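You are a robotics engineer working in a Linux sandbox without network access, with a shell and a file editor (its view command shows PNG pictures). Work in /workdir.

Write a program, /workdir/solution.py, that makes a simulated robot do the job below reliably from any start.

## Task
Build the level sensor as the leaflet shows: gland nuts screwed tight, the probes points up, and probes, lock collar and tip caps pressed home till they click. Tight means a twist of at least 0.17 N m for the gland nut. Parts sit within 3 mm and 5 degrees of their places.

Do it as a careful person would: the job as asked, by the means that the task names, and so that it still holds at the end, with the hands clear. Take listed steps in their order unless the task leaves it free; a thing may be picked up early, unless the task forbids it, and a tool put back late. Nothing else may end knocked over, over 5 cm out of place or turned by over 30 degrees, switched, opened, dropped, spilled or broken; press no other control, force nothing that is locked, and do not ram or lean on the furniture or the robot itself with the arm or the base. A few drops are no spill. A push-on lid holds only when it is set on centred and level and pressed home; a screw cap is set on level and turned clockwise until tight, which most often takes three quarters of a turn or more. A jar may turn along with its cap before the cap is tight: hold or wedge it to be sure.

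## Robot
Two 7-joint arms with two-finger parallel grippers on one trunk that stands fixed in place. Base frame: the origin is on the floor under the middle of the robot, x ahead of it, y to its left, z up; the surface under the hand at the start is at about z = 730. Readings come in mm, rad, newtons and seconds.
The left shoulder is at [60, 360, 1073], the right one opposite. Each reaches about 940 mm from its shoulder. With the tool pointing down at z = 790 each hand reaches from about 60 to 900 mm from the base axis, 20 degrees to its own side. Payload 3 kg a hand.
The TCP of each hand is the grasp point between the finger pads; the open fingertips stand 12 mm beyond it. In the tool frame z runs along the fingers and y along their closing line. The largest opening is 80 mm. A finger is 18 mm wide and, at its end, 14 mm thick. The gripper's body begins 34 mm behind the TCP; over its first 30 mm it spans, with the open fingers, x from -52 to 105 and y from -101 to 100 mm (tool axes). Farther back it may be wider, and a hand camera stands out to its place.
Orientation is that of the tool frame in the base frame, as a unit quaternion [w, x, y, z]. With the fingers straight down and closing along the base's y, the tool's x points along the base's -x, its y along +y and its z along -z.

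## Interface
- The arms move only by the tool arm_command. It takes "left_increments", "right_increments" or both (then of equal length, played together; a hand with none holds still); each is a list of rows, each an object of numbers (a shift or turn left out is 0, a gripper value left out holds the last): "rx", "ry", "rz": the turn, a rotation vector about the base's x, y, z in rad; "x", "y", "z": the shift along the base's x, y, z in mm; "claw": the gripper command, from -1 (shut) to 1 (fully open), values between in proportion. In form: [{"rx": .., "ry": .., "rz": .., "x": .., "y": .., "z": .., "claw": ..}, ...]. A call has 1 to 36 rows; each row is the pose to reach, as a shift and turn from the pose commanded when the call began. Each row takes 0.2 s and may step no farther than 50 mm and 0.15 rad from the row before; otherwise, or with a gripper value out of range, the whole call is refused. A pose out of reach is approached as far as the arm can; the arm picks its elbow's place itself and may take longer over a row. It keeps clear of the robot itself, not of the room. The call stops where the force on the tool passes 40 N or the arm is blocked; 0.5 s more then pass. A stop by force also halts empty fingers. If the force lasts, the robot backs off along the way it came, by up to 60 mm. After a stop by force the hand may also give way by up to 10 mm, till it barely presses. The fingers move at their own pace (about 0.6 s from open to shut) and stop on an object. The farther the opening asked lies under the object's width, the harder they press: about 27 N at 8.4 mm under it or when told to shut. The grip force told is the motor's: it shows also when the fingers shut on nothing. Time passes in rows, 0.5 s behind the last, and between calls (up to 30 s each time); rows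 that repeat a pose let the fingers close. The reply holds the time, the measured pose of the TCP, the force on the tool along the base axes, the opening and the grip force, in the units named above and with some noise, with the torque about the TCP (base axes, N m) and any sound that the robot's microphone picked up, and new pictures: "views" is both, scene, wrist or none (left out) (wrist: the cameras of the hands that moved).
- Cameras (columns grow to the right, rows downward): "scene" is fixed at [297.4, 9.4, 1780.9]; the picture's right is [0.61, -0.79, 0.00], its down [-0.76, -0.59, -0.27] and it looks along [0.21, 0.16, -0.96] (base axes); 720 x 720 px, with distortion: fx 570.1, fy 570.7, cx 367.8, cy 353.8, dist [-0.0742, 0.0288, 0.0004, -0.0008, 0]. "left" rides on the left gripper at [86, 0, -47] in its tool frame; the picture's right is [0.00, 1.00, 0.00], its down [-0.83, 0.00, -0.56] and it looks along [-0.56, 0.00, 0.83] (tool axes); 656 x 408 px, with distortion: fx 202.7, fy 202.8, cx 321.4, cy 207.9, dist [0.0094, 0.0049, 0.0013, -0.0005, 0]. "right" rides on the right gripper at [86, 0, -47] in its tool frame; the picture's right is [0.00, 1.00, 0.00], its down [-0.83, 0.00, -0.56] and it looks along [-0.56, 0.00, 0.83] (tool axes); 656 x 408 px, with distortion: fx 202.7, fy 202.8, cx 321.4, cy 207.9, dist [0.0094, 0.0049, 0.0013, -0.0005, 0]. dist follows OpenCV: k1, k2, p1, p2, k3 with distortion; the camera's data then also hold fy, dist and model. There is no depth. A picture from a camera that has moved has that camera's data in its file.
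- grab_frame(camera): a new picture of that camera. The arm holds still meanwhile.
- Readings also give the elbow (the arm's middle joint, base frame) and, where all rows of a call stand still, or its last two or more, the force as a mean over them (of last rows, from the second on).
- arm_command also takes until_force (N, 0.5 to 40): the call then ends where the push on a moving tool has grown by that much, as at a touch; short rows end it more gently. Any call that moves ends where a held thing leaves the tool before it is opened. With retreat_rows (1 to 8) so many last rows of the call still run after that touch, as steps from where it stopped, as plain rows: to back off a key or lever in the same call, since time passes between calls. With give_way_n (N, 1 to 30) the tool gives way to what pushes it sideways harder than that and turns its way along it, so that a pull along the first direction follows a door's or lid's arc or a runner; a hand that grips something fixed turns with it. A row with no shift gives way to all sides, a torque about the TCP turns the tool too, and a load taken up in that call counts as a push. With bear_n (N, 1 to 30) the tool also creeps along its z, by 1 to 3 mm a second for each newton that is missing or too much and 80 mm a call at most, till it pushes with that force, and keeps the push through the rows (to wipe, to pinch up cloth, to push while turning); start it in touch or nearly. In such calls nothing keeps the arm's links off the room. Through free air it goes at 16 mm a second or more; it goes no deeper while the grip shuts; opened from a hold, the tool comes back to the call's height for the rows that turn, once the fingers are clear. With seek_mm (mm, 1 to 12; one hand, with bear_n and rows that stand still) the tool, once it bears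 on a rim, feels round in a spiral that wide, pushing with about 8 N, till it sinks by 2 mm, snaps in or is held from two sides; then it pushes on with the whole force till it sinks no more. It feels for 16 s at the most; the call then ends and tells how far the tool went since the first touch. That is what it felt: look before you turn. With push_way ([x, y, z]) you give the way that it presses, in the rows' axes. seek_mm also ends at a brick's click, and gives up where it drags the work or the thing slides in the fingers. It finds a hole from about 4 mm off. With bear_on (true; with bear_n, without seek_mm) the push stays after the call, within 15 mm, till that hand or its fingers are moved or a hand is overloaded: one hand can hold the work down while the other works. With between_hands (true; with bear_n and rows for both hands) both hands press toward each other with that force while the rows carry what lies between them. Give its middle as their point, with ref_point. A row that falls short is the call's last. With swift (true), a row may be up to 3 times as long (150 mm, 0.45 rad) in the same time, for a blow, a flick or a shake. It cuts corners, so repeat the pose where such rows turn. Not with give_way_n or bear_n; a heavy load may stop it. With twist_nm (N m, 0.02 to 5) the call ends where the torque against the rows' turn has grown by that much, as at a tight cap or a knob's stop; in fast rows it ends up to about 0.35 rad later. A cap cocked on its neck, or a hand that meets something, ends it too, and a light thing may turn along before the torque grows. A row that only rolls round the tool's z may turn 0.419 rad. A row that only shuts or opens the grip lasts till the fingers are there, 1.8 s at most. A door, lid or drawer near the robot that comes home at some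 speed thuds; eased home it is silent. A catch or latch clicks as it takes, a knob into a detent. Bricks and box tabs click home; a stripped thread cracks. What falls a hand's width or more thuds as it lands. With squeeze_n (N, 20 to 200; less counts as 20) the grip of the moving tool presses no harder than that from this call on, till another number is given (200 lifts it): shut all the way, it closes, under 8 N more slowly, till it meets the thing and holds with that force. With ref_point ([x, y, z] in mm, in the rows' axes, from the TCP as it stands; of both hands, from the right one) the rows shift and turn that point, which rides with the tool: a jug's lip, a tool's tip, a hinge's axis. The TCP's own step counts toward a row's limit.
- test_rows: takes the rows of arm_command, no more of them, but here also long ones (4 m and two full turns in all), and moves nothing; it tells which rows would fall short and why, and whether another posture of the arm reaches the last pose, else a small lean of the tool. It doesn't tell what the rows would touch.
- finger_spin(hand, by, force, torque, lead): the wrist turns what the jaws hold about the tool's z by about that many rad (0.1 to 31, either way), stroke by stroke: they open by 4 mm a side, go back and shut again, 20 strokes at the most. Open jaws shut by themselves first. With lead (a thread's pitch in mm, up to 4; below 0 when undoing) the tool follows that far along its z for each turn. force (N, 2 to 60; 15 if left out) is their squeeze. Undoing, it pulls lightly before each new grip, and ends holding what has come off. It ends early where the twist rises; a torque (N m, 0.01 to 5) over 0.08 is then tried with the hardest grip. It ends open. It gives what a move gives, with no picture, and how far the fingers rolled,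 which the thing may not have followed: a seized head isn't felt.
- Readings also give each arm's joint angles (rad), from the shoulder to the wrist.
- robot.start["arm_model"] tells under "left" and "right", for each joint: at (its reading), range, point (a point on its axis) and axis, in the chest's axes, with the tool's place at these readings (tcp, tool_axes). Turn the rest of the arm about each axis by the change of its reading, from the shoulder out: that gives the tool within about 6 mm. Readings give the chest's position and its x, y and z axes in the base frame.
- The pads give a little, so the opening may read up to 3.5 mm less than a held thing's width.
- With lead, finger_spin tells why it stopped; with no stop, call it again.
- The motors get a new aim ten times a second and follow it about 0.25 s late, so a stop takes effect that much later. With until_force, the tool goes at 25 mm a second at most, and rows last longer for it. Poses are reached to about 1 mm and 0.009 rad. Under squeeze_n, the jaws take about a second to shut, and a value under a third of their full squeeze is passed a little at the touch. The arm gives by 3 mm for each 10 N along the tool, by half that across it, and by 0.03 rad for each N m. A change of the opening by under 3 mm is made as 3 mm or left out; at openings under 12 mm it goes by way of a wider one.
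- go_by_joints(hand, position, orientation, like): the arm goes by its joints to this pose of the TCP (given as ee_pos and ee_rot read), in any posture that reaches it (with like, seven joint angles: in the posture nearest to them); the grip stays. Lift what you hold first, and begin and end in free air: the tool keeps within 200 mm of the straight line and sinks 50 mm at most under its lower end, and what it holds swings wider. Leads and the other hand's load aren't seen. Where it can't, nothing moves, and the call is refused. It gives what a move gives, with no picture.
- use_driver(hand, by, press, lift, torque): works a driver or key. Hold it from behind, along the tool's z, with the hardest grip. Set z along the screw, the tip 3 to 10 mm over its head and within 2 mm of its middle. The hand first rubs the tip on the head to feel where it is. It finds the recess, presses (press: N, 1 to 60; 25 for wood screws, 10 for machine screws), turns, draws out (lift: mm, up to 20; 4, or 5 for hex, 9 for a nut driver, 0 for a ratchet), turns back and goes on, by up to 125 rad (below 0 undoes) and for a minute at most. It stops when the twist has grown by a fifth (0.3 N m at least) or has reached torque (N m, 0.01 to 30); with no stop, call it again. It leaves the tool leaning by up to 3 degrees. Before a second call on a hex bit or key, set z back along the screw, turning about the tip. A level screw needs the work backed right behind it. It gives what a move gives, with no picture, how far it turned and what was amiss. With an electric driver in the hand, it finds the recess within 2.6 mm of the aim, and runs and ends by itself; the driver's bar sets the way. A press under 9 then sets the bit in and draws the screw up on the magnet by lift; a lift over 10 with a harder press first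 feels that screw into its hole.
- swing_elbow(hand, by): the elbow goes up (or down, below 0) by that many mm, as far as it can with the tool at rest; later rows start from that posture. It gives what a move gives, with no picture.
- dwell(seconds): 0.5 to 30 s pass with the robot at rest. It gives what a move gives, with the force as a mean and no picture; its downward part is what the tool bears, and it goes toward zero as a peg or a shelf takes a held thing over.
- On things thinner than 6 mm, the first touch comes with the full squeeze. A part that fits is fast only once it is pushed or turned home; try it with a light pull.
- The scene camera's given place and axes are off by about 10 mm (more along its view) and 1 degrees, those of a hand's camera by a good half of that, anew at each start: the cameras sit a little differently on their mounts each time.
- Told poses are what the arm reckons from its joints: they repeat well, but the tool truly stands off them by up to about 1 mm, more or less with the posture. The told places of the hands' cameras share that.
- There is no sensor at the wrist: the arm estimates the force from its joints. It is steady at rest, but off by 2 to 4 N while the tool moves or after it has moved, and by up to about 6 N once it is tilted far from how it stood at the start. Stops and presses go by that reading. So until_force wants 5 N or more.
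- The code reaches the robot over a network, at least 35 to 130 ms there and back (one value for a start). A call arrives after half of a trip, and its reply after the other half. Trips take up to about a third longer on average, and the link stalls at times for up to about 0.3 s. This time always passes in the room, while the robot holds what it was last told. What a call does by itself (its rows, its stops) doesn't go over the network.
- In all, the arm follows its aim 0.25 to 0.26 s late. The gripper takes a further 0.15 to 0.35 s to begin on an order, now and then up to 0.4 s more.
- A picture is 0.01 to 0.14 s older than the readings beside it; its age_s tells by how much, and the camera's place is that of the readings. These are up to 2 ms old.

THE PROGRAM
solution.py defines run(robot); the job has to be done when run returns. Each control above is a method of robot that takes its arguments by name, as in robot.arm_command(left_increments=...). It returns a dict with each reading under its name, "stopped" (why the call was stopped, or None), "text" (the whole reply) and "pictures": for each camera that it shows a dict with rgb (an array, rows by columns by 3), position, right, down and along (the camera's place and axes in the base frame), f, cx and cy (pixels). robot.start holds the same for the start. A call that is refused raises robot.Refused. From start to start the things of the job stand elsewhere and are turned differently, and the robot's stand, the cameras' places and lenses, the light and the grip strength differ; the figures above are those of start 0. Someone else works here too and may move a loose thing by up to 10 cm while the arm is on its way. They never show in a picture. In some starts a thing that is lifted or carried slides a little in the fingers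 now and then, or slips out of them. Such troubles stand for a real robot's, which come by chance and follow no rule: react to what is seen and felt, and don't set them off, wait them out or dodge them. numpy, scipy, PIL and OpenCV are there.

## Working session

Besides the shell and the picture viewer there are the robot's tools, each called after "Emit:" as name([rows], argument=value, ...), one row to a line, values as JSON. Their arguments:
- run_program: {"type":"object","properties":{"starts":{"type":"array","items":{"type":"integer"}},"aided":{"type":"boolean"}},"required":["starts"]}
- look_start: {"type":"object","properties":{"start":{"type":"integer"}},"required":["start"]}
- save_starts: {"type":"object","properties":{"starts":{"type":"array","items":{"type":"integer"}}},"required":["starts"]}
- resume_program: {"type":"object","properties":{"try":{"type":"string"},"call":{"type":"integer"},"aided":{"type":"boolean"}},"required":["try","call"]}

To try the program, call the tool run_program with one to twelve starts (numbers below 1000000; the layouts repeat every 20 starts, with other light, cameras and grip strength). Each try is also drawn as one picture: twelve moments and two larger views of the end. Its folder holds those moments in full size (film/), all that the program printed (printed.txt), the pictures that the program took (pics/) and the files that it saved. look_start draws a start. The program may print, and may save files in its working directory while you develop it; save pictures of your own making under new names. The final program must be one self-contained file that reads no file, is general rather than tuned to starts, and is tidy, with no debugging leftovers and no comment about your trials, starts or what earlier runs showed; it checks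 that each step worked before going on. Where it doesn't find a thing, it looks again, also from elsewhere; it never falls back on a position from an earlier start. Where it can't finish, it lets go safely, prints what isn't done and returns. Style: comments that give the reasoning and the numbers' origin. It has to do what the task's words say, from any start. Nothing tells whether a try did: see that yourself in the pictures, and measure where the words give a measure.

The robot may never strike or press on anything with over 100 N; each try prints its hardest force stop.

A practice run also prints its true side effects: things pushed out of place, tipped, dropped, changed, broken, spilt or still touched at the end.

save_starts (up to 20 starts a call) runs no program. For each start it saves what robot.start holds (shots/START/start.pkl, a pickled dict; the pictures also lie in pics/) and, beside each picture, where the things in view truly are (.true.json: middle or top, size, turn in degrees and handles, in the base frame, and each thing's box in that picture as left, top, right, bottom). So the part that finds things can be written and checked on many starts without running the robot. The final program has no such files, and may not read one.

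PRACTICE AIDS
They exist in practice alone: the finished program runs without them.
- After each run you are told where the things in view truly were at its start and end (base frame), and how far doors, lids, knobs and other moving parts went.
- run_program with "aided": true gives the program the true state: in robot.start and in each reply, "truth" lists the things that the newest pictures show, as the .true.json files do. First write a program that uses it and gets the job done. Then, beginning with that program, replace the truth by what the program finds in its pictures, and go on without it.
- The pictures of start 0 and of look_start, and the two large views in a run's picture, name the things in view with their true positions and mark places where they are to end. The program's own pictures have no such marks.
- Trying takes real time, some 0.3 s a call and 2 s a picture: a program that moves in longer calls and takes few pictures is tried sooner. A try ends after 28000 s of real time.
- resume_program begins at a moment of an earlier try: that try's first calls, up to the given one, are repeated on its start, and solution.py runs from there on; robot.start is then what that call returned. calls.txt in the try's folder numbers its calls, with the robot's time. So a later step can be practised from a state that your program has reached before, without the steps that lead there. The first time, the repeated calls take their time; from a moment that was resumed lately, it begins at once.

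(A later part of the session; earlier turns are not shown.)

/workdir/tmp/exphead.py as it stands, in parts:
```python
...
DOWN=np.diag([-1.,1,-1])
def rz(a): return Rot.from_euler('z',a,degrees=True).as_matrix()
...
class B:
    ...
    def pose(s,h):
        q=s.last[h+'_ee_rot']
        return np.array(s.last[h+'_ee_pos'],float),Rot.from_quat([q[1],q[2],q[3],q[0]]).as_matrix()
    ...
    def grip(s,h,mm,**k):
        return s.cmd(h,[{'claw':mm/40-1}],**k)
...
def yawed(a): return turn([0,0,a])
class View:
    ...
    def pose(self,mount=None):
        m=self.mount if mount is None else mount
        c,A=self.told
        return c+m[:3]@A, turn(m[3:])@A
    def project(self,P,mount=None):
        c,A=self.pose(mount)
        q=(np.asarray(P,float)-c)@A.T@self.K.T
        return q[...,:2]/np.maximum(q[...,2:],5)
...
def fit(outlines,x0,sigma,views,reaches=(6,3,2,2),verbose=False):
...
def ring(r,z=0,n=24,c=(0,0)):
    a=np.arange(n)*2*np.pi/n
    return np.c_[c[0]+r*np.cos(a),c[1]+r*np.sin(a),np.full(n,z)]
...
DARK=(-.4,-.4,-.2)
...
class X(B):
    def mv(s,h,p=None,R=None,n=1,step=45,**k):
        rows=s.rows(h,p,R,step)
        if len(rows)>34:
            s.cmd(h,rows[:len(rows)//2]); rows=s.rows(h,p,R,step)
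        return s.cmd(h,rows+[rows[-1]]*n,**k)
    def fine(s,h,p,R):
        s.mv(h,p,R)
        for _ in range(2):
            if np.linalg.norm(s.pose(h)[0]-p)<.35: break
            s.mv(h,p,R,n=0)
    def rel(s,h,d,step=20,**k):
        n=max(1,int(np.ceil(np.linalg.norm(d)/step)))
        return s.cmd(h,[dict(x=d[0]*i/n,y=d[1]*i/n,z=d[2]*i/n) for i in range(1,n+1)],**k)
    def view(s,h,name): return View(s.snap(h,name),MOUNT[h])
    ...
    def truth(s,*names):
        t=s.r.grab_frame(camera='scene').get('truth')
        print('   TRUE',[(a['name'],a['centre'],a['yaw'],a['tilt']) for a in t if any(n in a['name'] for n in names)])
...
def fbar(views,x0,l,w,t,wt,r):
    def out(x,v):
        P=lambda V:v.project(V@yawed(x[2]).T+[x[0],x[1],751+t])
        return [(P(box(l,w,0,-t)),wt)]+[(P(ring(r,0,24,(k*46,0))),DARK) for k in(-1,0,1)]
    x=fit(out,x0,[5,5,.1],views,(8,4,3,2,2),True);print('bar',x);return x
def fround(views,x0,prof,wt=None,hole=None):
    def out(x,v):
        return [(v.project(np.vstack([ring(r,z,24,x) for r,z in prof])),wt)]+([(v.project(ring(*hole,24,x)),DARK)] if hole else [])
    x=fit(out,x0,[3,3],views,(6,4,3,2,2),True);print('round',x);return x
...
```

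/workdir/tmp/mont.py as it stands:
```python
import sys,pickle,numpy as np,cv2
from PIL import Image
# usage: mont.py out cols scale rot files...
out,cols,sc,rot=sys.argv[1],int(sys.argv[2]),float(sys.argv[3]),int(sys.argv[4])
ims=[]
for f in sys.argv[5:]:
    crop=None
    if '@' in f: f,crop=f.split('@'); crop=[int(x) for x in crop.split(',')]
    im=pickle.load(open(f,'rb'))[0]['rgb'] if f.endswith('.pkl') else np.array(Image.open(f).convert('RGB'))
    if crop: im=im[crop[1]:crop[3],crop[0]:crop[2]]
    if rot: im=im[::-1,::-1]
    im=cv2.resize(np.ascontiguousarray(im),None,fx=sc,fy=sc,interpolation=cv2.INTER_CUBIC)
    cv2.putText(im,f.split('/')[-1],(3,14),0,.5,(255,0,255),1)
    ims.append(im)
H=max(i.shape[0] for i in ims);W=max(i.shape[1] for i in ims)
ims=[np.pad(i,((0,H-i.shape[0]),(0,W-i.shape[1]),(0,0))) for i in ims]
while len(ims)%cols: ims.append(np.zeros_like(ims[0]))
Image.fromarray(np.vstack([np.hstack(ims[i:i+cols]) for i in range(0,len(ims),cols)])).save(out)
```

```bash
cd /workdir; cat runs/008_start0/printed.txt | grep -v "^   >> \['stops so far: 2, the hardest at 40 N'\] \['stops so far'\]" | sed 's/; the commanded pose now lies.*//; s/the force on the tool changed by as much as was asked/UF/' | cut -c1-260 | head -150
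```

```text
{'stopped': None, 'text': 'right hand would fall short: row 1, 2 (row 1: the arm is stretched; short by 527.0 mm and 0.0 rad; another posture of the arm reaches the last pose)', 'right hand would fall short': 'row 1, 2 (row 1: the arm is stretched; short by 52
 right 484.1 [715.5, -37.9, 800.8] [0.004, 0.994, 0.027, -0.106] F [0.4, -0.7, -1.3] T [0.03, 0.06, 0.1] gap 40.0 0.1 stop None
grip right 487.8 [705.0, -39.4, 745.8] [0.001, 0.994, 0.027, -0.103] F [-1.0, -0.8, -0.2] T [-0.06, -0.16, 0.2] gap 22.7 27.1 stop None
tilted right 498.1 [518.9, -209.9, 775.0] [-0.423, 0.001, 0.906, -0.003] F [2.0, -1.2, -1.2] T [0.08, 0.17, 0.01] gap 22.7 27.1 stop None
   TRUE [('gland nut', [453.0, 224.0, 792.0], -145.0, 0), ('gland nut', [545.0, 224.0, 792.0], -169.0, 0), ('gland nut', [516.0, -210.0, 771.0], 163.0, 28)]
STOP right stopped in row 4 (right hand): UF
down right 500.2 [519.1, -210.1, 747.4] [-0.423, 0.001, 0.906, -0.002] F [1.1, -1.4, -2.0] T [0.04, 0.19, 0.04] gap 22.7 26.7 stop stopped in row 4 (right hand): UF
   TRUE [('gland nut', [453.0, 224.0, 792.0], -145.0, 0), ('gland nut', [545.0, 224.0, 792.0], -169.0, 0), ('gland nut', [517.0, -210.0, 743.0], 163.0, 27)]
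   TRUE [('gland nut', [453.0, 224.0, 792.0], -145.0, 0), ('gland nut', [545.0, 224.0, 792.0], -169.0, 0), ('gland nut', [516.0, -210.0, 739.0], 167.0, 0)]
{'name': 'gland nut', 'centre': [516.0, -210.0, 739.0], 'size': [24.0, 24.0, 18.0], 'yaw': 167.0, 'tilt': 0, 'foot_top_z': [730.0, 748.0]}
n 75 in 0.89 rms 0.395 sd [0.19 0.14]
round [ 516.27 -209.77]
n 237 in 0.89 rms 0.419 sd [0.18 0.07 0.  ]
head [498.67 224.26   0.  ]
STOP right stopped in row 5 (right hand): UF
on stud right 520.7 [498.8, 224.4, 806.5] [-0.001, 0.708, -0.706, 0.0] F [0.7, 0.0, -2.1] T [0.0, -0.1, 0.23] gap 22.7 26.9 stop stopped in row 5 (right hand): UF
bottom 789.0
STOP right stopped in row 10 (right hand): the torque grew by the amount asked; the commanded pose is now the measured one
stroke right 529.2 [498.8, 224.5, 805.4] [0.001, 0.216, 0.976, -0.001] F [1.3, -0.8, -0.8] T [-0.01, 0.06, 0.26] gap 23.1 27.3 stop stopped in row 10 (right hand): the torque grew by the amount asked; the commanded pose is now the measured one
   TRUE [('gland nut', [453.0, 225.0, 792.0], -145.0, 0), ('gland nut', [545.0, 224.0, 792.0], -169.0, 0), ('gland nut', [499.0, 224.0, 797.0], 27.0, 0)]
spin right 590.0 [499.1, 224.4, 801.5] [-0.002, 0.541, 0.841, -0.006] F [1.8, -0.3, -0.4] T [-0.08, 0.07, 0.14] gap 37.0 0.1 stop None
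   >> ['stops so far: 2, the hardest at 40 N', 'fingers rolled: 16.406', 'strokes: 6'] ['stops so far', 'fingers rolled', 'strokes']
   TRUE [('sensor head', [509.0, 225.0, 762.0], 0.0, 0), ('gland nut', [453.0, 224.0, 792.0], -144.0, 0), ('gland nut', [545.0, 225.0, 792.0], -168.0, 0), ('gland nut', [499.0, 225.0, 793.0], 164.0, 0)]
spin right 676.8 [545.2, 224.8, 800.4] [0.0, 0.998, -0.067, 0.001] F [0.4, -1.1, -1.5] T [0.07, -0.07, 0.13] gap 35.9 0.1 stop the twist at the wrist rose to the torque asked for
   >> ['stops so far: 2, the hardest at 40 N', 'fingers rolled: 12.13', 'strokes: 9', 'stopped: the twist at the wrist rose to the torque asked for'] ['stops so far', 'fingers rolled', 'strokes']
   TRUE [('sensor head', [509.0, 225.0, 762.0], 0.0, 0), ('gland nut', [453.0, 225.0, 792.0], -145.0, 0), ('gland nut', [545.0, 225.0, 792.0], -171.0, 0), ('gland nut', [499.0, 225.0, 793.0], 162.0, 0)]
n 151 in 0.83 rms 0.372 sd [0.15 0.09]
rod [638.11 597.46]
grip left 692.6 [639.1, 597.8, 928.6] [0.0, -0.002, 1.0, -0.004] F [-1.5, 0.7, -0.1] T [-0.2, -0.24, -0.11] gap 3.3 26.6 stop None
lifted left 693.9 [638.7, 597.6, 1018.7] [0.0, -0.002, 1.0, -0.005] F [0.1, 2.7, -0.7] T [-0.38, 0.01, 0.05] gap 3.3 27.4 stop None
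   TRUE [('ground probe', [641.0, 699.0, 842.0], -92.0, 0), ('ground probe', [639.0, 649.0, 842.0], -92.0, 0), ('ground probe', [637.0, 598.0, 933.0], -92.0, 0)]
n 128 in 0.91 rms 0.325 sd [0.4  0.17 0.  ]
head [498.8  223.58   0.  ]
above left 702.1 [452.7, 223.4, 992.2] [0.0, 0.706, 0.708, -0.002] F [-0.1, 2.0, -0.2] T [-0.47, -0.05, -0.21] gap 3.3 27.4 stop None
   TRUE [('ground probe', [641.0, 699.0, 842.0], -92.0, 0), ('ground probe', [639.0, 649.0, 842.0], -92.0, 0), ('ground probe', [453.0, 225.0, 906.0], 178.0, 0)]
STOP left stopped in row 14 (left hand): UF
in left 705.8 [453.5, 222.9, 958.0] [-0.001, 0.709, 0.705, 0.002] F [-2.2, 0.6, 2.3] T [-0.27, -0.4, -0.11] gap 3.3 27.0 stop stopped in row 14 (left hand): UF
bottom 772.4
   >> ['stops so far: 2, the hardest at 40 N', "stopped in row 14 (left hand): UF
push left 706.6 [453.3, 223.1, 957.2] [-0.001, 0.709, 0.705, 0.002] F [-2.4, 1.0, 3.9] T [-0.27, -0.39, -0.09] gap 3.3 26.7 stop None
bottom 771.6
push left 707.4 [453.0, 223.6, 956.7] [0.001, 0.709, 0.705, 0.001] F [-2.1, 1.5, 6.4] T [-0.38, -0.37, -0.07] gap 3.3 27.5 stop None
bottom 771.1
push left 708.2 [453.7, 223.3, 956.3] [0.0, 0.709, 0.705, 0.002] F [-2.4, 2.0, 8.8] T [-0.4, -0.32, -0.06] gap 3.3 26.6 stop None
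bottom 770.6999999999999
push left 709.0 [453.0, 223.0, 955.6] [0.001, 0.708, 0.706, 0.003] F [-2.6, 1.9, 9.5] T [-0.34, -0.32, -0.02] gap 3.3 27.4 stop None
bottom 770.0
push left 709.8 [453.8, 222.7, 954.8] [0.0, 0.708, 0.706, 0.002] F [-2.6, 2.0, 10.6] T [-0.38, -0.27, 0.08] gap 3.3 27.3 stop None
bottom 769.1999999999999
push left 710.5 [453.8, 222.9, 954.3] [0.001, 0.709, 0.705, 0.002] F [-2.1, 2.3, 12.6] T [-0.52, -0.24, 0.08] gap 3.3 27.0 stop None
bottom 768.6999999999999
push left 711.3 [453.4, 223.0, 951.2] [0.001, 0.709, 0.705, 0.002] F [-3.8, 1.7, 9.4] T [-0.46, -0.33, 0.06] gap 3.3 26.5 stop None
bottom 765.6
   >> ['heard: snap', 'stops so far: 2, the hardest at 40 N'] ['heard', 'stops so far']
push left 712.1 [453.5, 222.8, 951.1] [0.001, 0.708, 0.706, 0.003] F [-3.2, 2.4, 13.3] T [-0.39, -0.24, 0.04] gap 3.3 27.5 stop None
bottom 765.5
   TRUE [('sensor head', [509.0, 225.0, 762.0], 0.0, 0), ('ground probe', [641.0, 699.0, 842.0], -92.0, 0), ('ground probe', [639.0, 649.0, 842.0], -92.0, 0), ('ground probe', [454.0, 225.0, 865.0], 176.0, 0)]
n 151 in 0.67 rms 0.399 sd [0.18 0.09]
rod [640.19 647.45]
grip left 727.5 [640.3, 646.5, 927.8] [-0.001, -0.003, 1.0, 0.001] F [-1.2, 1.3, 1.8] T [-0.24, -0.11, -0.09] gap 3.3 26.9 stop None
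lifted left 728.8 [640.1, 646.4, 1018.1] [-0.001, -0.003, 1.0, 0.001] F [-1.2, 1.3, 0.5] T [-0.35, -0.21, -0.15] gap 3.3 27.6 stop None
   TRUE [('ground probe', [641.0, 699.0, 842.0], -92.0, 0), ('ground probe', [639.0, 648.0, 933.0], -92.0, 0), ('ground probe', [454.0, 225.0, 865.0], 176.0, 0)]
n 127 in 0.97 rms 0.332 sd [0.36 0.16 0.  ]
head [498.47 223.89   0.  ]
above left 736.8 [497.8, 223.6, 991.0] [0.002, 0.708, 0.706, -0.001] F [0.3, 1.4, -0.6] T [-0.28, 0.05, -0.09] gap 3.3 26.5 stop None
   TRUE [('ground probe', [641.0, 699.0, 842.0], -92.0, 0), ('ground probe', [499.0, 225.0, 906.0], 177.0, 0), ('ground probe', [454.0, 225.0, 865.0], 176.0, 0)]
STOP left stopped in row 14 (left hand): UF
in left 740.5 [499.0, 223.7, 956.9] [0.002, 0.708, 0.706, -0.001] F [-0.7, 2.4, 1.7] T [-0.35, -0.14, -0.13] gap 3.3 27.0 stop stopped in row 14 (left hand): UF
bottom 772.1
   >> ['stops so far: 2, the hardest at 40 N', "stopped in row 14 (left hand): UF
push left 741.3 [499.2, 223.6, 956.5] [0.002, 0.708, 0.706, -0.001] F [-1.0, 2.2, 4.0] T [-0.31, -0.11, -0.08] gap 3.3 27.0 stop None
bottom 771.7
push left 742.1 [498.7, 223.7, 956.1] [0.002, 0.708, 0.706, 0.0] F [-0.7, 1.4, 7.0] T [-0.19, -0.06, -0.1] gap 3.3 26.8 stop None
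bottom 771.3000000000001
push left 742.9 [499.2, 223.4, 955.8] [0.002, 0.708, 0.706, 0.001] F [-0.6, 1.6, 9.1] T [-0.2, 0.03, -0.09] gap 3.3 26.8 stop None
bottom 771.0
push left 743.7 [498.7, 223.3, 954.6] [0.003, 0.708, 0.706, 0.0] F [-1.0, 1.3, 9.3] T [-0.17, -0.05, -0.06] gap 3.3 27.2 stop None
bottom 769.8000000000001
push left 744.6 [498.9, 223.7, 954.2] [0.004, 0.708, 0.706, 0.0] F [-1.5, 1.5, 10.5] T [-0.32, -0.09, -0.04] gap 3.3 27.4 stop None
bottom 769.4000000000001
push left 745.4 [499.7, 223.4, 953.7] [0.003, 0.708, 0.706, 0.0] F [-1.2, 1.3, 12.8] T [-0.28, 0.03, -0.1] gap 3.3 27.1 stop None
bottom 768.9000000000001
push left 746.3 [498.9, 223.5, 950.3] [0.003, 0.708, 0.706, -0.001] F [-0.3, 1.3, 11.0] T [-0.33, 0.0, 0.01] gap 3.3 26.9 stop None
bottom 765.5
   >> ['heard: snap', 'stops so far: 2, the hardest at 40 N'] ['heard', 'stops so far']
push left 747.1 [499.1, 223.0, 950.3] [0.003, 0.708, 0.706, 0.001] F [-0.4, 1.2, 13.6] T [-0.22, 0.12, 0.02] gap 3.3 27.5 stop None
bottom 765.5
   TRUE [('sensor head', [509.0, 225.0, 762.0], 0.0, 0), ('ground probe', [641.0, 699.0, 842.0], -92.0, 0), ('ground probe', [500.0, 225.0, 865.0], 176.0, 0), ('ground probe', [454.0, 225.0, 865.0], 176.0, 0)]
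n 152 in 0.8 rms 0.455 sd [0.17 0.09]
rod [642.18 697.22]
grip left 761.6 [642.7, 697.4, 929.1] [0.004, 0.001, 1.0, -0.001] F [-2.5, 1.7, 2.4] T [-0.4, -0.53, -0.13] gap 3.3 27.3 stop None
lifted left 762.8 [642.0, 697.3, 1018.5] [0.003, 0.001, 1.0, -0.002] F [-0.5, 0.0, -0.1] T [-0.16, -0.14, -0.03] gap 3.3 26.7 stop None
   TRUE [('ground probe', [640.0, 699.0, 932.0], -92.0, 0), ('ground probe', [500.0, 225.0, 865.0], 176.0, 0), ('ground probe', [454.0, 225.0, 865.0], 176.0, 0)]
n 126 in 0.93 rms 0.3 sd [0.41 0.16 0.  ]
head [498.8 223.3   0. ]
above left 771.1 [545.3, 223.8, 991.8] [0.001, 0.705, 0.709, 0.003] F [-1.9, 1.0, 1.0] T [-0.26, -0.4, -0.11] gap 3.3 26.6 stop None
   TRUE [('ground probe', [546.0, 227.0, 905.0], 178.0, 0), ('ground probe', [499.0, 224.0, 865.0], 176.0, 1), ('ground probe', [454.0, 225.0, 865.0], 176.0, 0)]
STOP left stopped in row 4 (left hand): UF
in left 772.8 [546.0, 223.7, 986.5] [0.0, 0.706, 0.708, 0.001] F [-0.9, 0.1, 1.4] T [-0.12, -0.25, 0.0] gap 3.3 26.5 stop stopped in row 4 (left hand): UF
bottom 800.4
   >> ['stops so far: 2, the hardest at 40 N', "stopped in row 4 (left hand): UF
seek left 790.0 [547.5, 227.6, 985.8] [0.001, 0.705, 0.709, 0.002] F [-2.8, 2.6, 7.5] T [-0.4, -0.13, -0.21] gap 3.3 26.8 stop None
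   >> ['the left tool went since the first touch: [1.9, 4.7, -0.8]', 'stops so far: 2, the hardest at 40 N'] ['the left tool went since the first touch', 'stops so far']
bottom 799.6999999999999
STOP left stopped in row 2 (left hand): UF
in left 791.1 [547.9, 227.5, 985.8] [0.0, 0.706, 0.708, 0.001] F [-1.4, 3.2, -0.3] T [-0.41, -0.13, -0.16] gap 3.3 27.0 stop stopped in row 2 (left hand): UF
bottom 799.6999999999999
   >> ['stops so far: 2, the hardest at 40 N', "stopped in row 2 (left hand): UF
push left 791.9 [547.6, 228.0, 985.8] [0.001, 0.706, 0.708, 0.001] F [-1.5, 2.6, 2.2] T [-0.42, -0.13, -0.18] gap 3.3 27.4 stop None
bottom 799.6999999999999
push left 792.6 [548.0, 227.7, 985.8] [0.001, 0.706, 0.708, 0.002] F [-2.0, 2.7, 4.9] T [-0.38, -0.15, -0.14] gap 3.3 26.9 stop None
bottom 799.6999999999999
push left 793.4 [548.1, 227.6, 985.8] [0.001, 0.705, 0.709, 0.003] F [-1.8, 2.6, 9.2] T [-0.29, -0.1, -0.07] gap 3.3 26.9 stop None
bottom 799.6999999999999
push left 794.2 [548.5, 227.8, 985.8] [0.001, 0.706, 0.708, 0.003] F [-2.0, 2.1, 11.0] T [-0.35, -0.03, -0.11] gap 3.3 27.0 stop None
bottom 799.6999999999999
push left 795.0 [548.4, 227.7, 985.8] [0.002, 0.706, 0.708, 0.003] F [-2.0, 2.3, 13.2] T [-0.32, -0.02, -0.11] gap 3.3 27.5 stop None
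bottom 799.6999999999999
push left 795.8 [548.7, 227.6, 985.7] [0.002, 0.706, 0.708, 0.004] F [-2.2, 2.5, 17.1] T [-0.3, 0.01, -0.11] gap 3.3 27.3 stop None
bottom 799.6
push left 796.6 [549.1, 227.4, 985.7] [0.002, 0.706, 0.708, 0.004] F [-2.1, 2.3, 18.4] T [-0.23, 0.05, -0.11] gap 3.3 27.2 stop None
bottom 799.6
push left 797.4 [549.4, 227.8, 985.2] [0.003, 0.706, 0.708, 0.004] F [-2.2, 2.2, 21.7] T [-0.27, 0.06, -0.11] gap 3.5 27.3 stop None
bottom 799.1
   TRUE [('sensor head', [509.0, 225.0, 762.0], 0.0, 0), ('ground probe', [549.0, 348.0, 755.0], -176.0, 104), ('ground probe', [499.0, 224.0, 865.0], 176.0, 0), ('ground probe', [454.0, 225.0, 865.0], 176.0, 0)]
```

```bash
cd /workdir; d=runs/008_start0; python tmp/mont.py tmp/a.png 2 1.2 1 $d/pr0b.pkl $d/pr0d.pkl $d/pr2f.pkl $d/pr2g.pkl $d/pr2G.pkl $d/pr2i.pkl; python tmp/mont.py tmp/b.png 3 4 1 $d/pr0g.pkl@260,60,390,170 $d/pr1g.pkl@260,60,390,170 $d/pr2g.pkl@260,60,390,170 $d/pr0d.pkl@260,260,390,370 $d/pr1d.pkl@260,260,390,370 $d/pr2d.pkl@260,260,390,370
```

```text
(no output)
```

View /workdir/tmp/a.png

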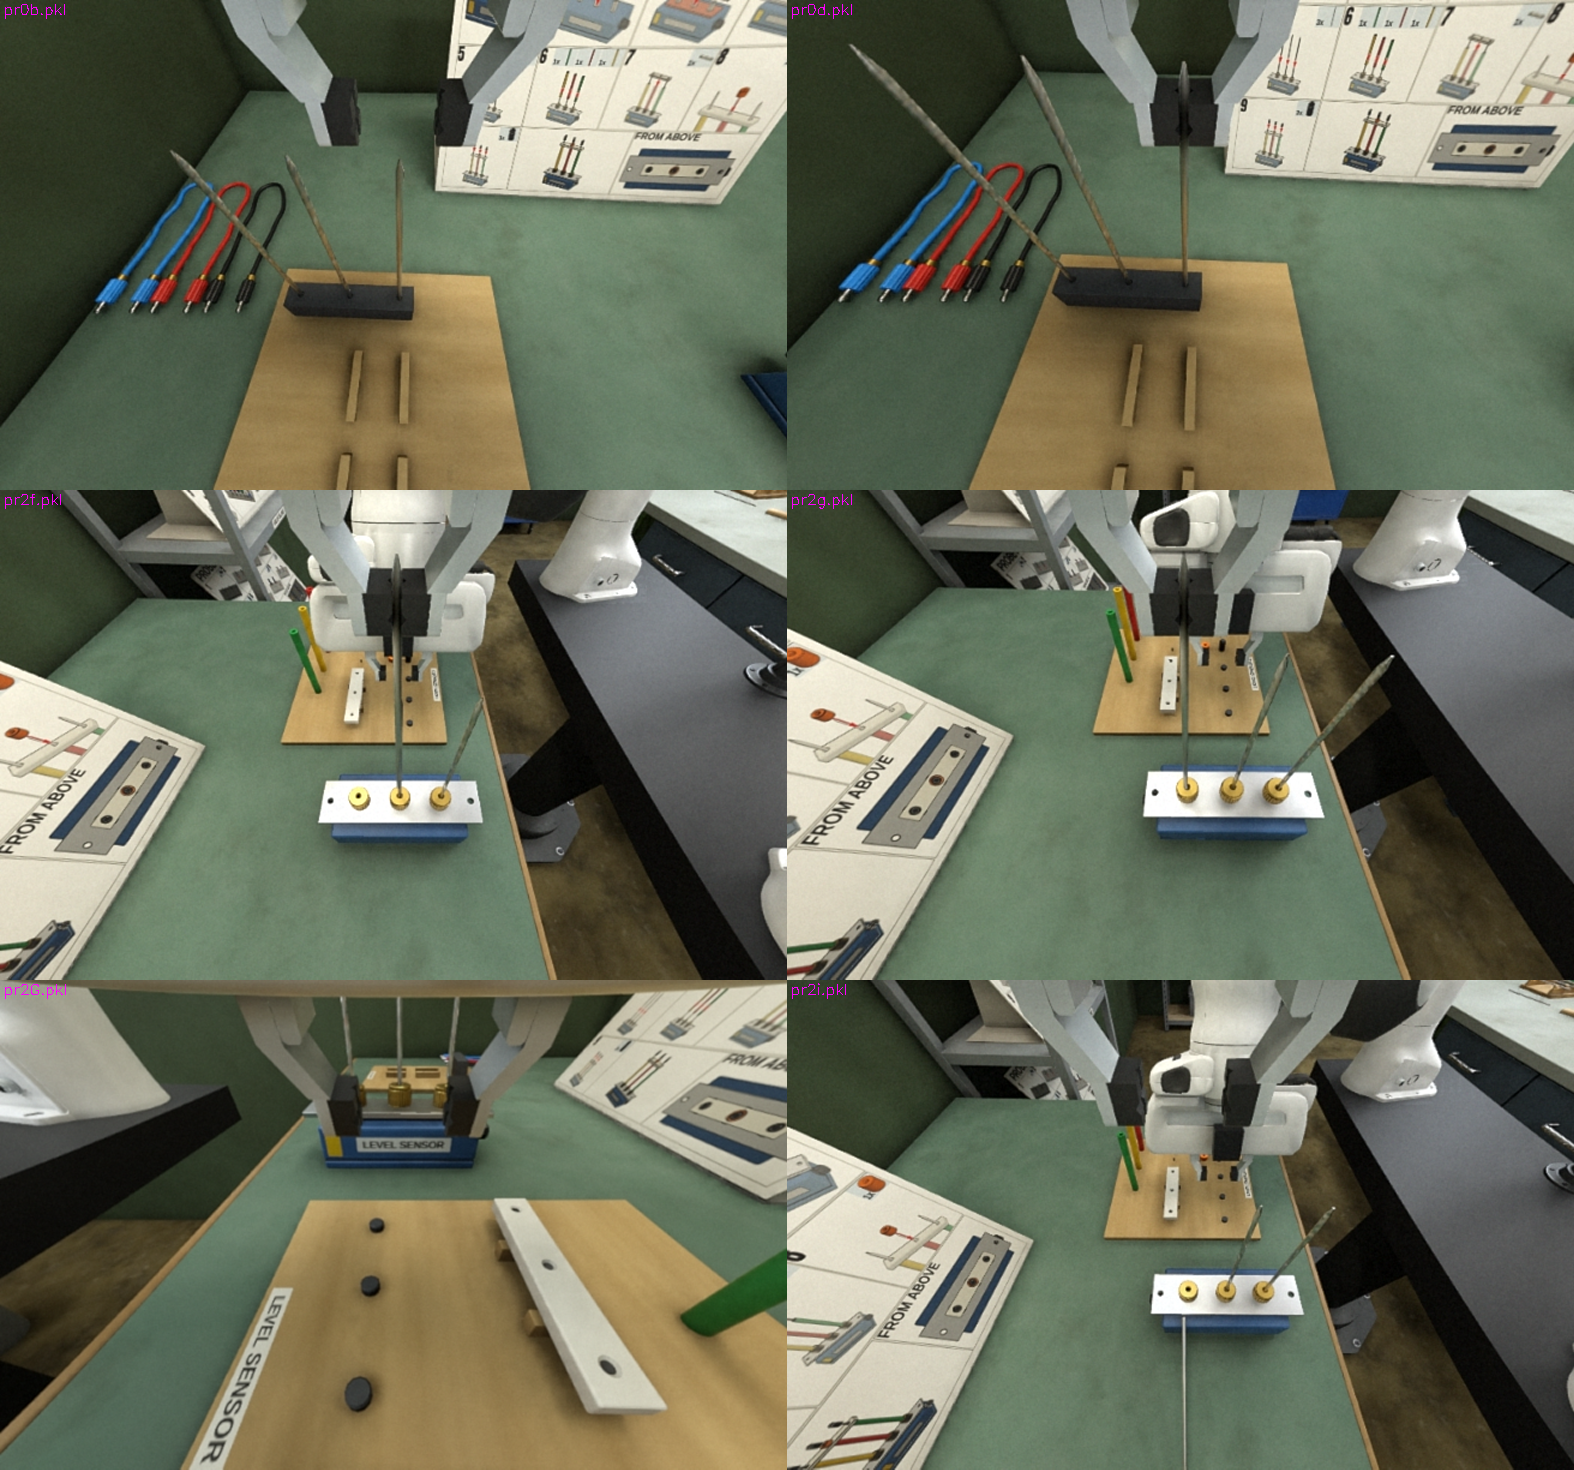

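View /workdir/tmp/b.png

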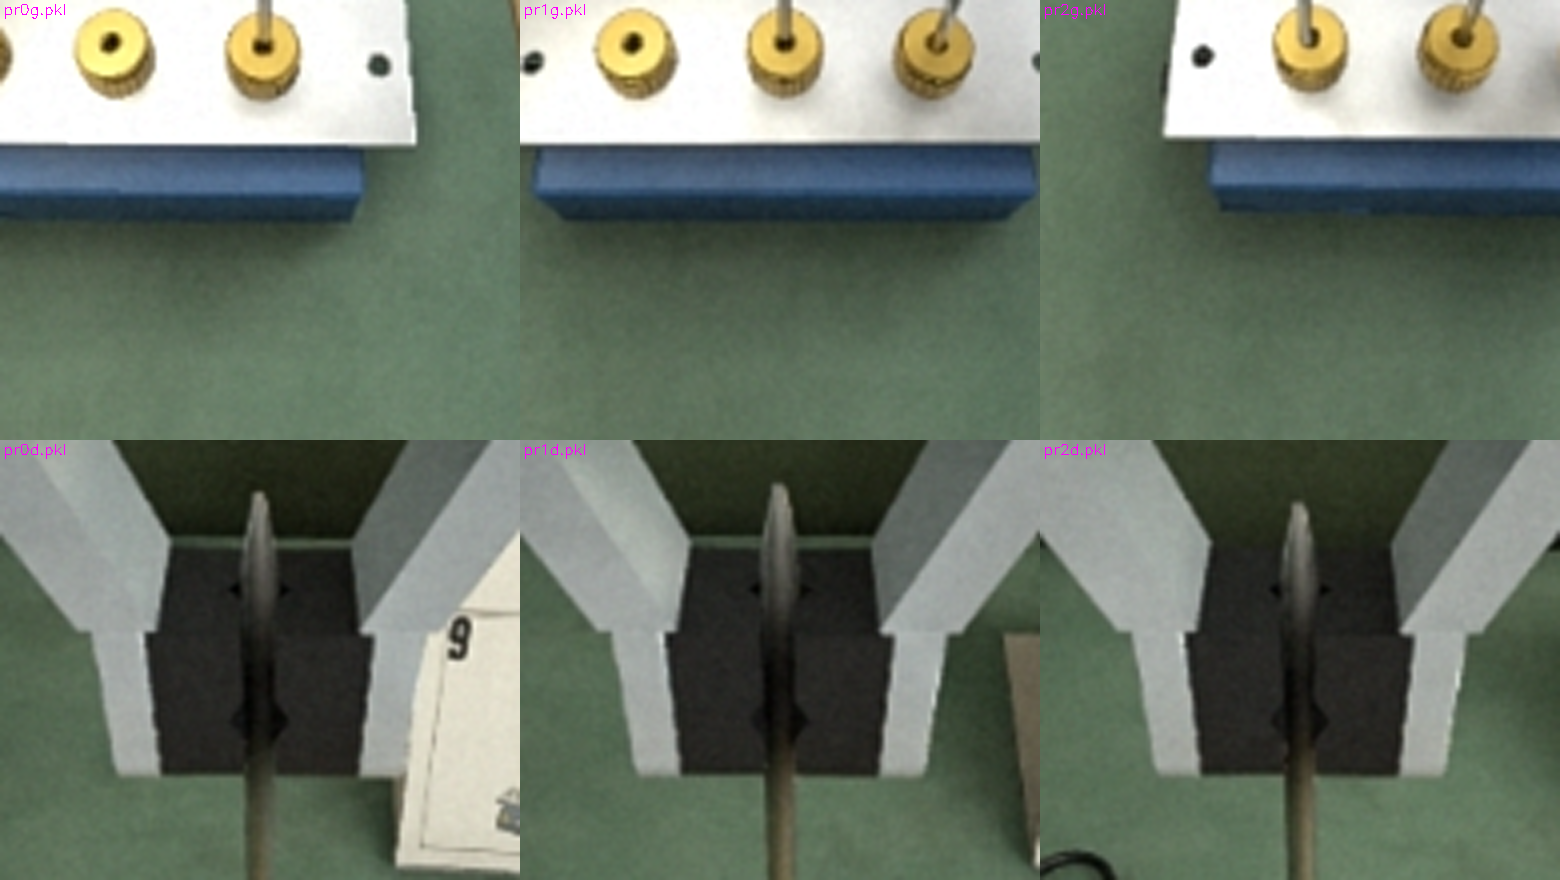

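```bash
cd /workdir; grep -n -E " (76[0-9]|77[0-9])\.[0-9] s" runs/008_start0/calls.txt
```

```text
330:330 760.3 s arm_command
331:331 760.4 s grab_frame
332:332 761.6 s arm_command
333:333 761.6 s grab_frame
334:334 762.8 s arm_command
335:335 762.9 s grab_frame
336:336 763.0 s grab_frame
337:337 766.2 s arm_command
338:338 768.2 s arm_command
339:339 768.3 s grab_frame
340:340 769.5 s arm_command
341:341 770.3 s arm_command
342:342 771.1 s arm_command
343:343 771.2 s grab_frame
344:344 771.3 s grab_frame
345:345 771.4 s grab_frame
346:346 772.8 s arm_command
```

```bash
cd /workdir; cat tmp/exphead.py > solution.py; cat >> solution.py <<'E'
def frod(views,x0,r,z0,z1,wt=None):
    def out(x,v): return [(v.project(np.vstack([ring(r,z0,12,x),ring(r,z1,12,x)])),wt)]
    x=fit(out,x0,[3,3],views,(8,5,3,2),True);print('rod',x);return x
def run(robot):
    b=X(robot); L='left'; Rr='right'
    b.last=robot.dwell(seconds=.5)
    def sh(h,tag):
        p,R=b.pose(h); print(tag,b.last['time_s'],p,'F',b.last[h+'_ft_force'],'gap',b.last[h+'_finger_gap'],b.last.get('heard'),(b.last['stopped'] or '')[:60])
    def push(h,n,top=25,d=1.5):
        for j in range(n):
            b.rel(h,[0,0,-d]); sh(h,' push')
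            if b.last[h+'_ft_force'][2]>top or b.last['stopped']: break
    R=rz(-90)@DOWN; zt=186.1; hits=[]
    for y in np.arange(223.5,217,-.7):
        b.mv(L,[545.3,y,805+zt],R); p,Q=b.pose(L); f0=p+Q[:,2]*zt
        b.rel(L,[0,0,-4]); b.rel(L,[0,0,-4]); p,Q=b.pose(L); f=p+Q[:,2]*zt; print('try',y,f0,f,b.last['left_ft_force'])
        if f[2]<799: hits.append(y)
        b.rel(L,[0,0,8])
    for k in range(6):
        b.mv(L,[545.3,np.mean(hits) if hits else 220.5,805+zt],R); b.rel(L,[0,0,-45],step=3,until_force=5); sh(L,'in')
        if b.pose(L)[0][2]-zt<790: break
        b.rel(L,[0,0,6])
    b.rel(L,[0,0,-14],step=2,until_force=20); sh(L,'home')
    b.grip(L,30); b.rel(L,[0,0,70],step=35); b.truth('probe','head'); b.mv(L,[450,520,1050],DOWN)
    b.mv(Rr,[500,60,1010],rz(90)@DOWN); b.grip(Rr,30)
    b.mv(Rr,[500,190,1000],rz(90)@DOWN); v1=b.view(Rr,'tips1'); b.mv(Rr,[500,224,1000],rz(40)@DOWN); v2=b.view(Rr,'tips2')
    tips=[frod([v1,v2],[499+46*k,224.5],2,900,955) for k in(-1,0,1)]
    for k,(name,c,wt) in enumerate([('yellow',(645,-40),(.5,.5,-1)),('red',(645,-95),(1,-1,0)),('green',(645,15),(-1,1,0))]):
        b.mv(Rr,[c[0],c[1],1000],DOWN); b.mv(Rr,[c[0],c[1],900],DOWN); v=b.view(Rr,f'sl{k}a')
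        x=fround([v],c,[(5.8,800),(5.8,861)],None,(2.3,861))
        b.fine(Rr,[x[0],x[1],857],DOWN); b.view(Rr,f'sl{k}b'); b.grip(Rr,0); sh(Rr,'grip'); p,Q=b.pose(Rr); foot=Q.T@(np.r_[x,739]-p)
        b.rel(Rr,[0,0,130],step=30); sh(Rr,'lift'); b.view(Rr,f'sl{k}c'); b.truth(name)
        R=rz(40)@DOWN; b.mv(Rr,[560,100,1105],R); t=np.r_[tips[k],972]
        b.fine(Rr,t-R@foot,R); p,Q=b.pose(Rr); print('foot',p+Q@foot,t); b.view(Rr,f'sl{k}d'); b.truth(name,'probe')
        b.rel(Rr,[0,0,-25],step=4,until_force=5); sh(Rr,'on'); b.view(Rr,f'sl{k}e')
        b.rel(Rr,[0,0,936-b.pose(Rr)[0][2]],step=5,until_force=6); sh(Rr,'down'); b.view(Rr,f'sl{k}f'); b.truth(name)
        b.grip(Rr,30); sh(Rr,'open'); b.rel(Rr,[0,0,65],step=35); b.view(Rr,f'sl{k}g'); b.truth(name,'probe')
    R=rz(-90)@DOWN; b.grip(Rr,44)
    b.mv(Rr,[560,35,1000],DOWN); b.mv(Rr,[560,35,930],R); b.mv(Rr,[575,35,800],R)
    x=fbar([b.view(Rr,'sp0')],[575,35,np.radians(-90)],115.5,21.5,9,None,2.9)
    R=yawed(x[2])@DOWN; b.fine(Rr,[x[0],x[1],762],R); b.grip(Rr,0); sh(Rr,'grip'); p,Q=b.pose(Rr); foot=Q.T@(np.r_[x[:2],751]-p)
    b.rel(Rr,[0,0,240],step=40); b.view(Rr,'sp1'); b.truth('spacer')
    d=tips[2]-tips[0]; R=yawed(np.arctan2(d[1],d[0]))@DOWN; t=np.r_[np.mean(tips,0),972]
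    b.mv(Rr,[500,150,1000],R); b.fine(Rr,t-R@foot,R); b.view(Rr,'sp2'); b.truth('spacer','probe')
    b.rel(Rr,[0,0,-55],step=4,until_force=6); sh(Rr,'spacer'); b.view(Rr,'sp3'); b.truth('spacer')
    b.grip(Rr,44); b.rel(Rr,[0,0,65],step=35); b.view(Rr,'sp4'); b.truth('spacer','probe','sleeve')
    b.grip(Rr,36); b.mv(Rr,[514,-68,1000],DOWN); R=rz(60)@DOWN; b.mv(Rr,[514,-68,800],R)
    x=fround([b.view(Rr,'co0')],[514,-68],[(7.8,739),(7.8,749)],(1,-1,0),(2.3,749))
    b.fine(Rr,[x[0],x[1],752.5],R); b.grip(Rr,0); sh(Rr,'grip'); p,Q=b.pose(Rr); foot=Q.T@(np.r_[x,739]-p)
    b.rel(Rr,[0,0,250],step=45); b.view(Rr,'co1'); R=rz(40)@DOWN
    b.fine(Rr,np.r_[tips[1],972]-R@foot,R); b.view(Rr,'co2')
    b.rel(Rr,[0,0,-45],step=3,until_force=5); sh(Rr,'collar'); push(Rr,12); b.view(Rr,'co3')
    b.grip(Rr,36); b.rel(Rr,[0,0,65],step=35); b.view(Rr,'co4'); b.truth('collar','spacer')
    b.grip(Rr,30); b.mv(Rr,[483,-65,1010],DOWN); R=DOWN; b.mv(Rr,[483,-65,810],R)
    x=fround([b.view(Rr,'ca0')],[483,-65],[(5.8,739),(5.8,758.5),(3.8,761)],DARK)
    b.fine(Rr,[x[0],x[1],758],R); b.grip(Rr,0); sh(Rr,'grip'); p,Q=b.pose(Rr); foot=Q.T@(np.r_[x,739]-p)
    b.rel(Rr,[0,0,250],step=45); b.view(Rr,'ca1'); R=rz(40)@DOWN
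    b.fine(Rr,np.r_[tips[1],972]-R@foot,R); b.view(Rr,'ca2'); print('zt',foot)
    b.rel(Rr,[0,0,-35],step=3,until_force=5); sh(Rr,'cap'); push(Rr,12); b.view(Rr,'ca3')
    b.grip(Rr,30); b.rel(Rr,[0,0,65],step=35); b.view(Rr,'ca4'); b.truth('cap')
    b.mv(Rr,[473,-143,1010],DOWN)
    for k,a in enumerate((0,90)):
        b.mv(Rr,[473,-143,790],rz(a)@DOWN); b.view(Rr,f'cl{k}')
    for k,a in enumerate((0,-45)):
        b.mv(Rr,[590,-130,900],rz(a)@DOWN); b.mv(Rr,[600,-125,830],rz(a)@DOWN); b.view(Rr,f'cm{k}')
    b.mv(Rr,[500,-100,1000],DOWN)
E
```

```text
(no output)
```

Emit:
resume_program(try="008_start0", call=345, aided=true)

```text
start 0: the program ran to its end; ended at 1006 s after 232 calls; force stops 0; side effects: none; picture: runs/009_start0/film.png
truly, at the start (base frame, mm): sensor head middle [614.0, 273.0, 762.0], turned -13.0 degrees; flange gasket middle [491.0, 619.0, 753.0], turned -92.0 degrees; mounting plate middle [563.0, 616.0, 753.0], turned -92.0 degrees; yellow sleeve middle [645.0, -40.0, 800.0], turned -90.0 degrees; red sleeve middle [645.0, -95.0, 800.0], turned -90.0 degrees; green sleeve middle [645.0, 15.0, 800.0], turned -90.0 degrees; spacer bar middle [575.0, 35.0, 755.0], turned -90.0 degrees; gland nut middle [528.0, 70.0, 748.0], turned 132.0 degrees; ground probe middle [641.0, 699.0, 842.0], turned -92.0 degrees; tip cap middle [483.0, -65.0, 750.0], turned -90.0 degrees; gland nut middle [728.0, 63.0, 739.0], turned -113.0 degrees; ground probe middle [639.0, 649.0, 842.0], turned -92.0 degrees; tip cap middle [473.0, -143.0, 736.0], turned -89.0 degrees; gland nut middle [702.0, -39.0, 742.0], turned -87.0 degrees; ground probe middle [637.0, 599.0, 842.0], turned -92.0 degrees; tip cap middle [612.0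, -118.0, 745.0], turned 35.0 degrees
truly, at the end (base frame, mm): sensor head middle [509.0, 224.0, 762.0], turned 0.0 degrees; mounting plate middle [498.0, 224.0, 780.0], turned 0.0 degrees; yellow sleeve middle [453.0, 224.0, 862.0], turned -47.0 degrees; red sleeve middle [499.0, 224.0, 863.0], turned -51.0 degrees; green sleeve middle [545.0, 224.0, 862.0], turned -49.0 degrees; spacer bar middle [499.0, 224.0, 928.0], turned -1.0 degrees; gland nut middle [453.0, 225.0, 792.0], turned -145.0 degrees; ground probe middle [545.0, 224.0, 865.0], turned 174.0 degrees; tip cap middle [499.0, 225.0, 960.0], turned -45.0 degrees; gland nut middle [545.0, 224.0, 792.0], turned -171.0 degrees; ground probe middle [499.0, 224.0, 865.0], turned 176.0 degrees; tip cap middle [473.0, -143.0, 736.0], turned -89.0 degrees; gland nut middle [499.0, 225.0, 793.0], turned 162.0 degrees; ground probe middle [453.0, 225.0, 866.0], turned 176.0 degrees; tip cap middle [613.0, -117.0, 745.0], turned 46.0 degrees; lock collar middle [499.0, 224.0, 939.0], turned -162.0 degrees
ch as was asked; the commanded pose now lies on the row's line, as far along as the tool got
collar 946.3 [499.8 224.8 946.9] F [0.9, -0.3, 1.4] gap 14.3 None stopped in row 15 (right hand): the force on the tool change
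 push 947.1 [499.5 224.3 946.1] F [0.1, 0.1, 2.7] gap 14.3 None 
 push 947.9 [499.8 224.5 946.1] F [-0.1, 0.4, 6.4] gap 14.3 None 
 push 948.7 [500.1 224.8 945.9] F [0.9, 0.3, 8.0] gap 14.3 None 
 push 949.5 [499.9 224.6 945.9] F [1.0, 0.1, 11.1] gap 14.3 None 
 push 950.2 [500.  224.7 945.8] F [0.9, -0.1, 12.6] gap 14.3 None 
 push 951.0 [500.4 225.3 945.8] F [0.9, 0.0, 15.1] gap 14.3 snap 
 push 951.8 [500.6 225.3 945.2] F [1.9, 0.9, 16.5] gap 14.3 None 
 push 952.6 [500.6 225.3 945.1] F [1.2, 0.0, 18.6] gap 14.3 None 
 push 953.4 [500.9 226.  945. ] F [2.2, 1.5, 20.8] gap 14.3 None 
 push 954.2 [500.9 225.4 945. ] F [0.0, -1.3, 22.1] gap 14.3 pop 
 push 954.9 [500.9 225.5 945.1] F [-0.2, -1.6, 23.9] gap 14.3 None 
 push 955.7 [501.1 225.8 945.1] F [-0.6, -2.0, 26.9] gap 14.3 None 
   TRUE [('spacer bar', [500.0, 224.0, 928.0], -1.0, 0), ('lock collar', [499.0, 225.0, 939.0], -164.0, 0)]
n 39 in 1.0 rms 0.232 sd [0.29 0.15]
round [483.04 -65.71]
grip 968.4 [483.6 -65.9 758.1] F [-0.8, -1.0, 0.0] gap 11.2 None 
zt [ 0.52  0.19 19.1 ]
STOP right stopped in row 8 (right hand): the force on the tool changed by as much as was asked; the commanded pose now lies on the row's line, as far along as the tool got
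cap 976.2 [499.3 224.4 976.1] F [0.4, 0.9, -1.1] gap 11.2 None stopped in row 8 (right hand): the force on the tool changed
 push 977.0 [499.  224.3 976.2] F [0.6, 1.0, 1.5] gap 11.2 None 
 push 977.8 [498.9 224.2 974.4] F [2.5, 0.8, 2.3] gap 11.2 None 
 push 978.5 [499.2 224.1 972.9] F [0.6, 2.4, 1.8] gap 11.2 None 
 push 979.3 [499.2 224.1 971.2] F [1.4, 1.8, 2.1] gap 11.2 None 
 push 980.1 [499.3 224.1 969.1] F [3.2, 2.4, 1.6] gap 11.2 None 
 push 980.9 [499.4 224.5 968.8] F [2.5, 2.6, 3.3] gap 11.2 None 
 push 981.7 [499.5 224.5 968.8] F [1.4, 3.0, 4.9] gap 11.2 None 
 push 982.5 [499.7 224.6 968.6] F [1.4, 0.9, 8.2] gap 11.2 None 
 push 983.2 [499.8 224.6 968.5] F [0.3, 1.3, 9.8] gap 11.2 None 
 push 984.0 [500.  225.3 967.8] F [0.7, 2.2, 9.9] gap 11.2 snap 
 push 984.8 [500.  225.2 967.8] F [1.5, 3.8, 10.8] gap 11.2 None 
 push 985.6 [499.9 225.2 967.8] F [0.7, 2.8, 13.8] gap 11.2 None 
   TRUE [('tip cap', [499.0, 225.0, 960.0], -45.0, 0), ('tip cap', [473.0, -143.0, 736.0], -89.0, 88), ('tip cap', [613.0, -117.0, 745.0], 46.0, 88)]
```

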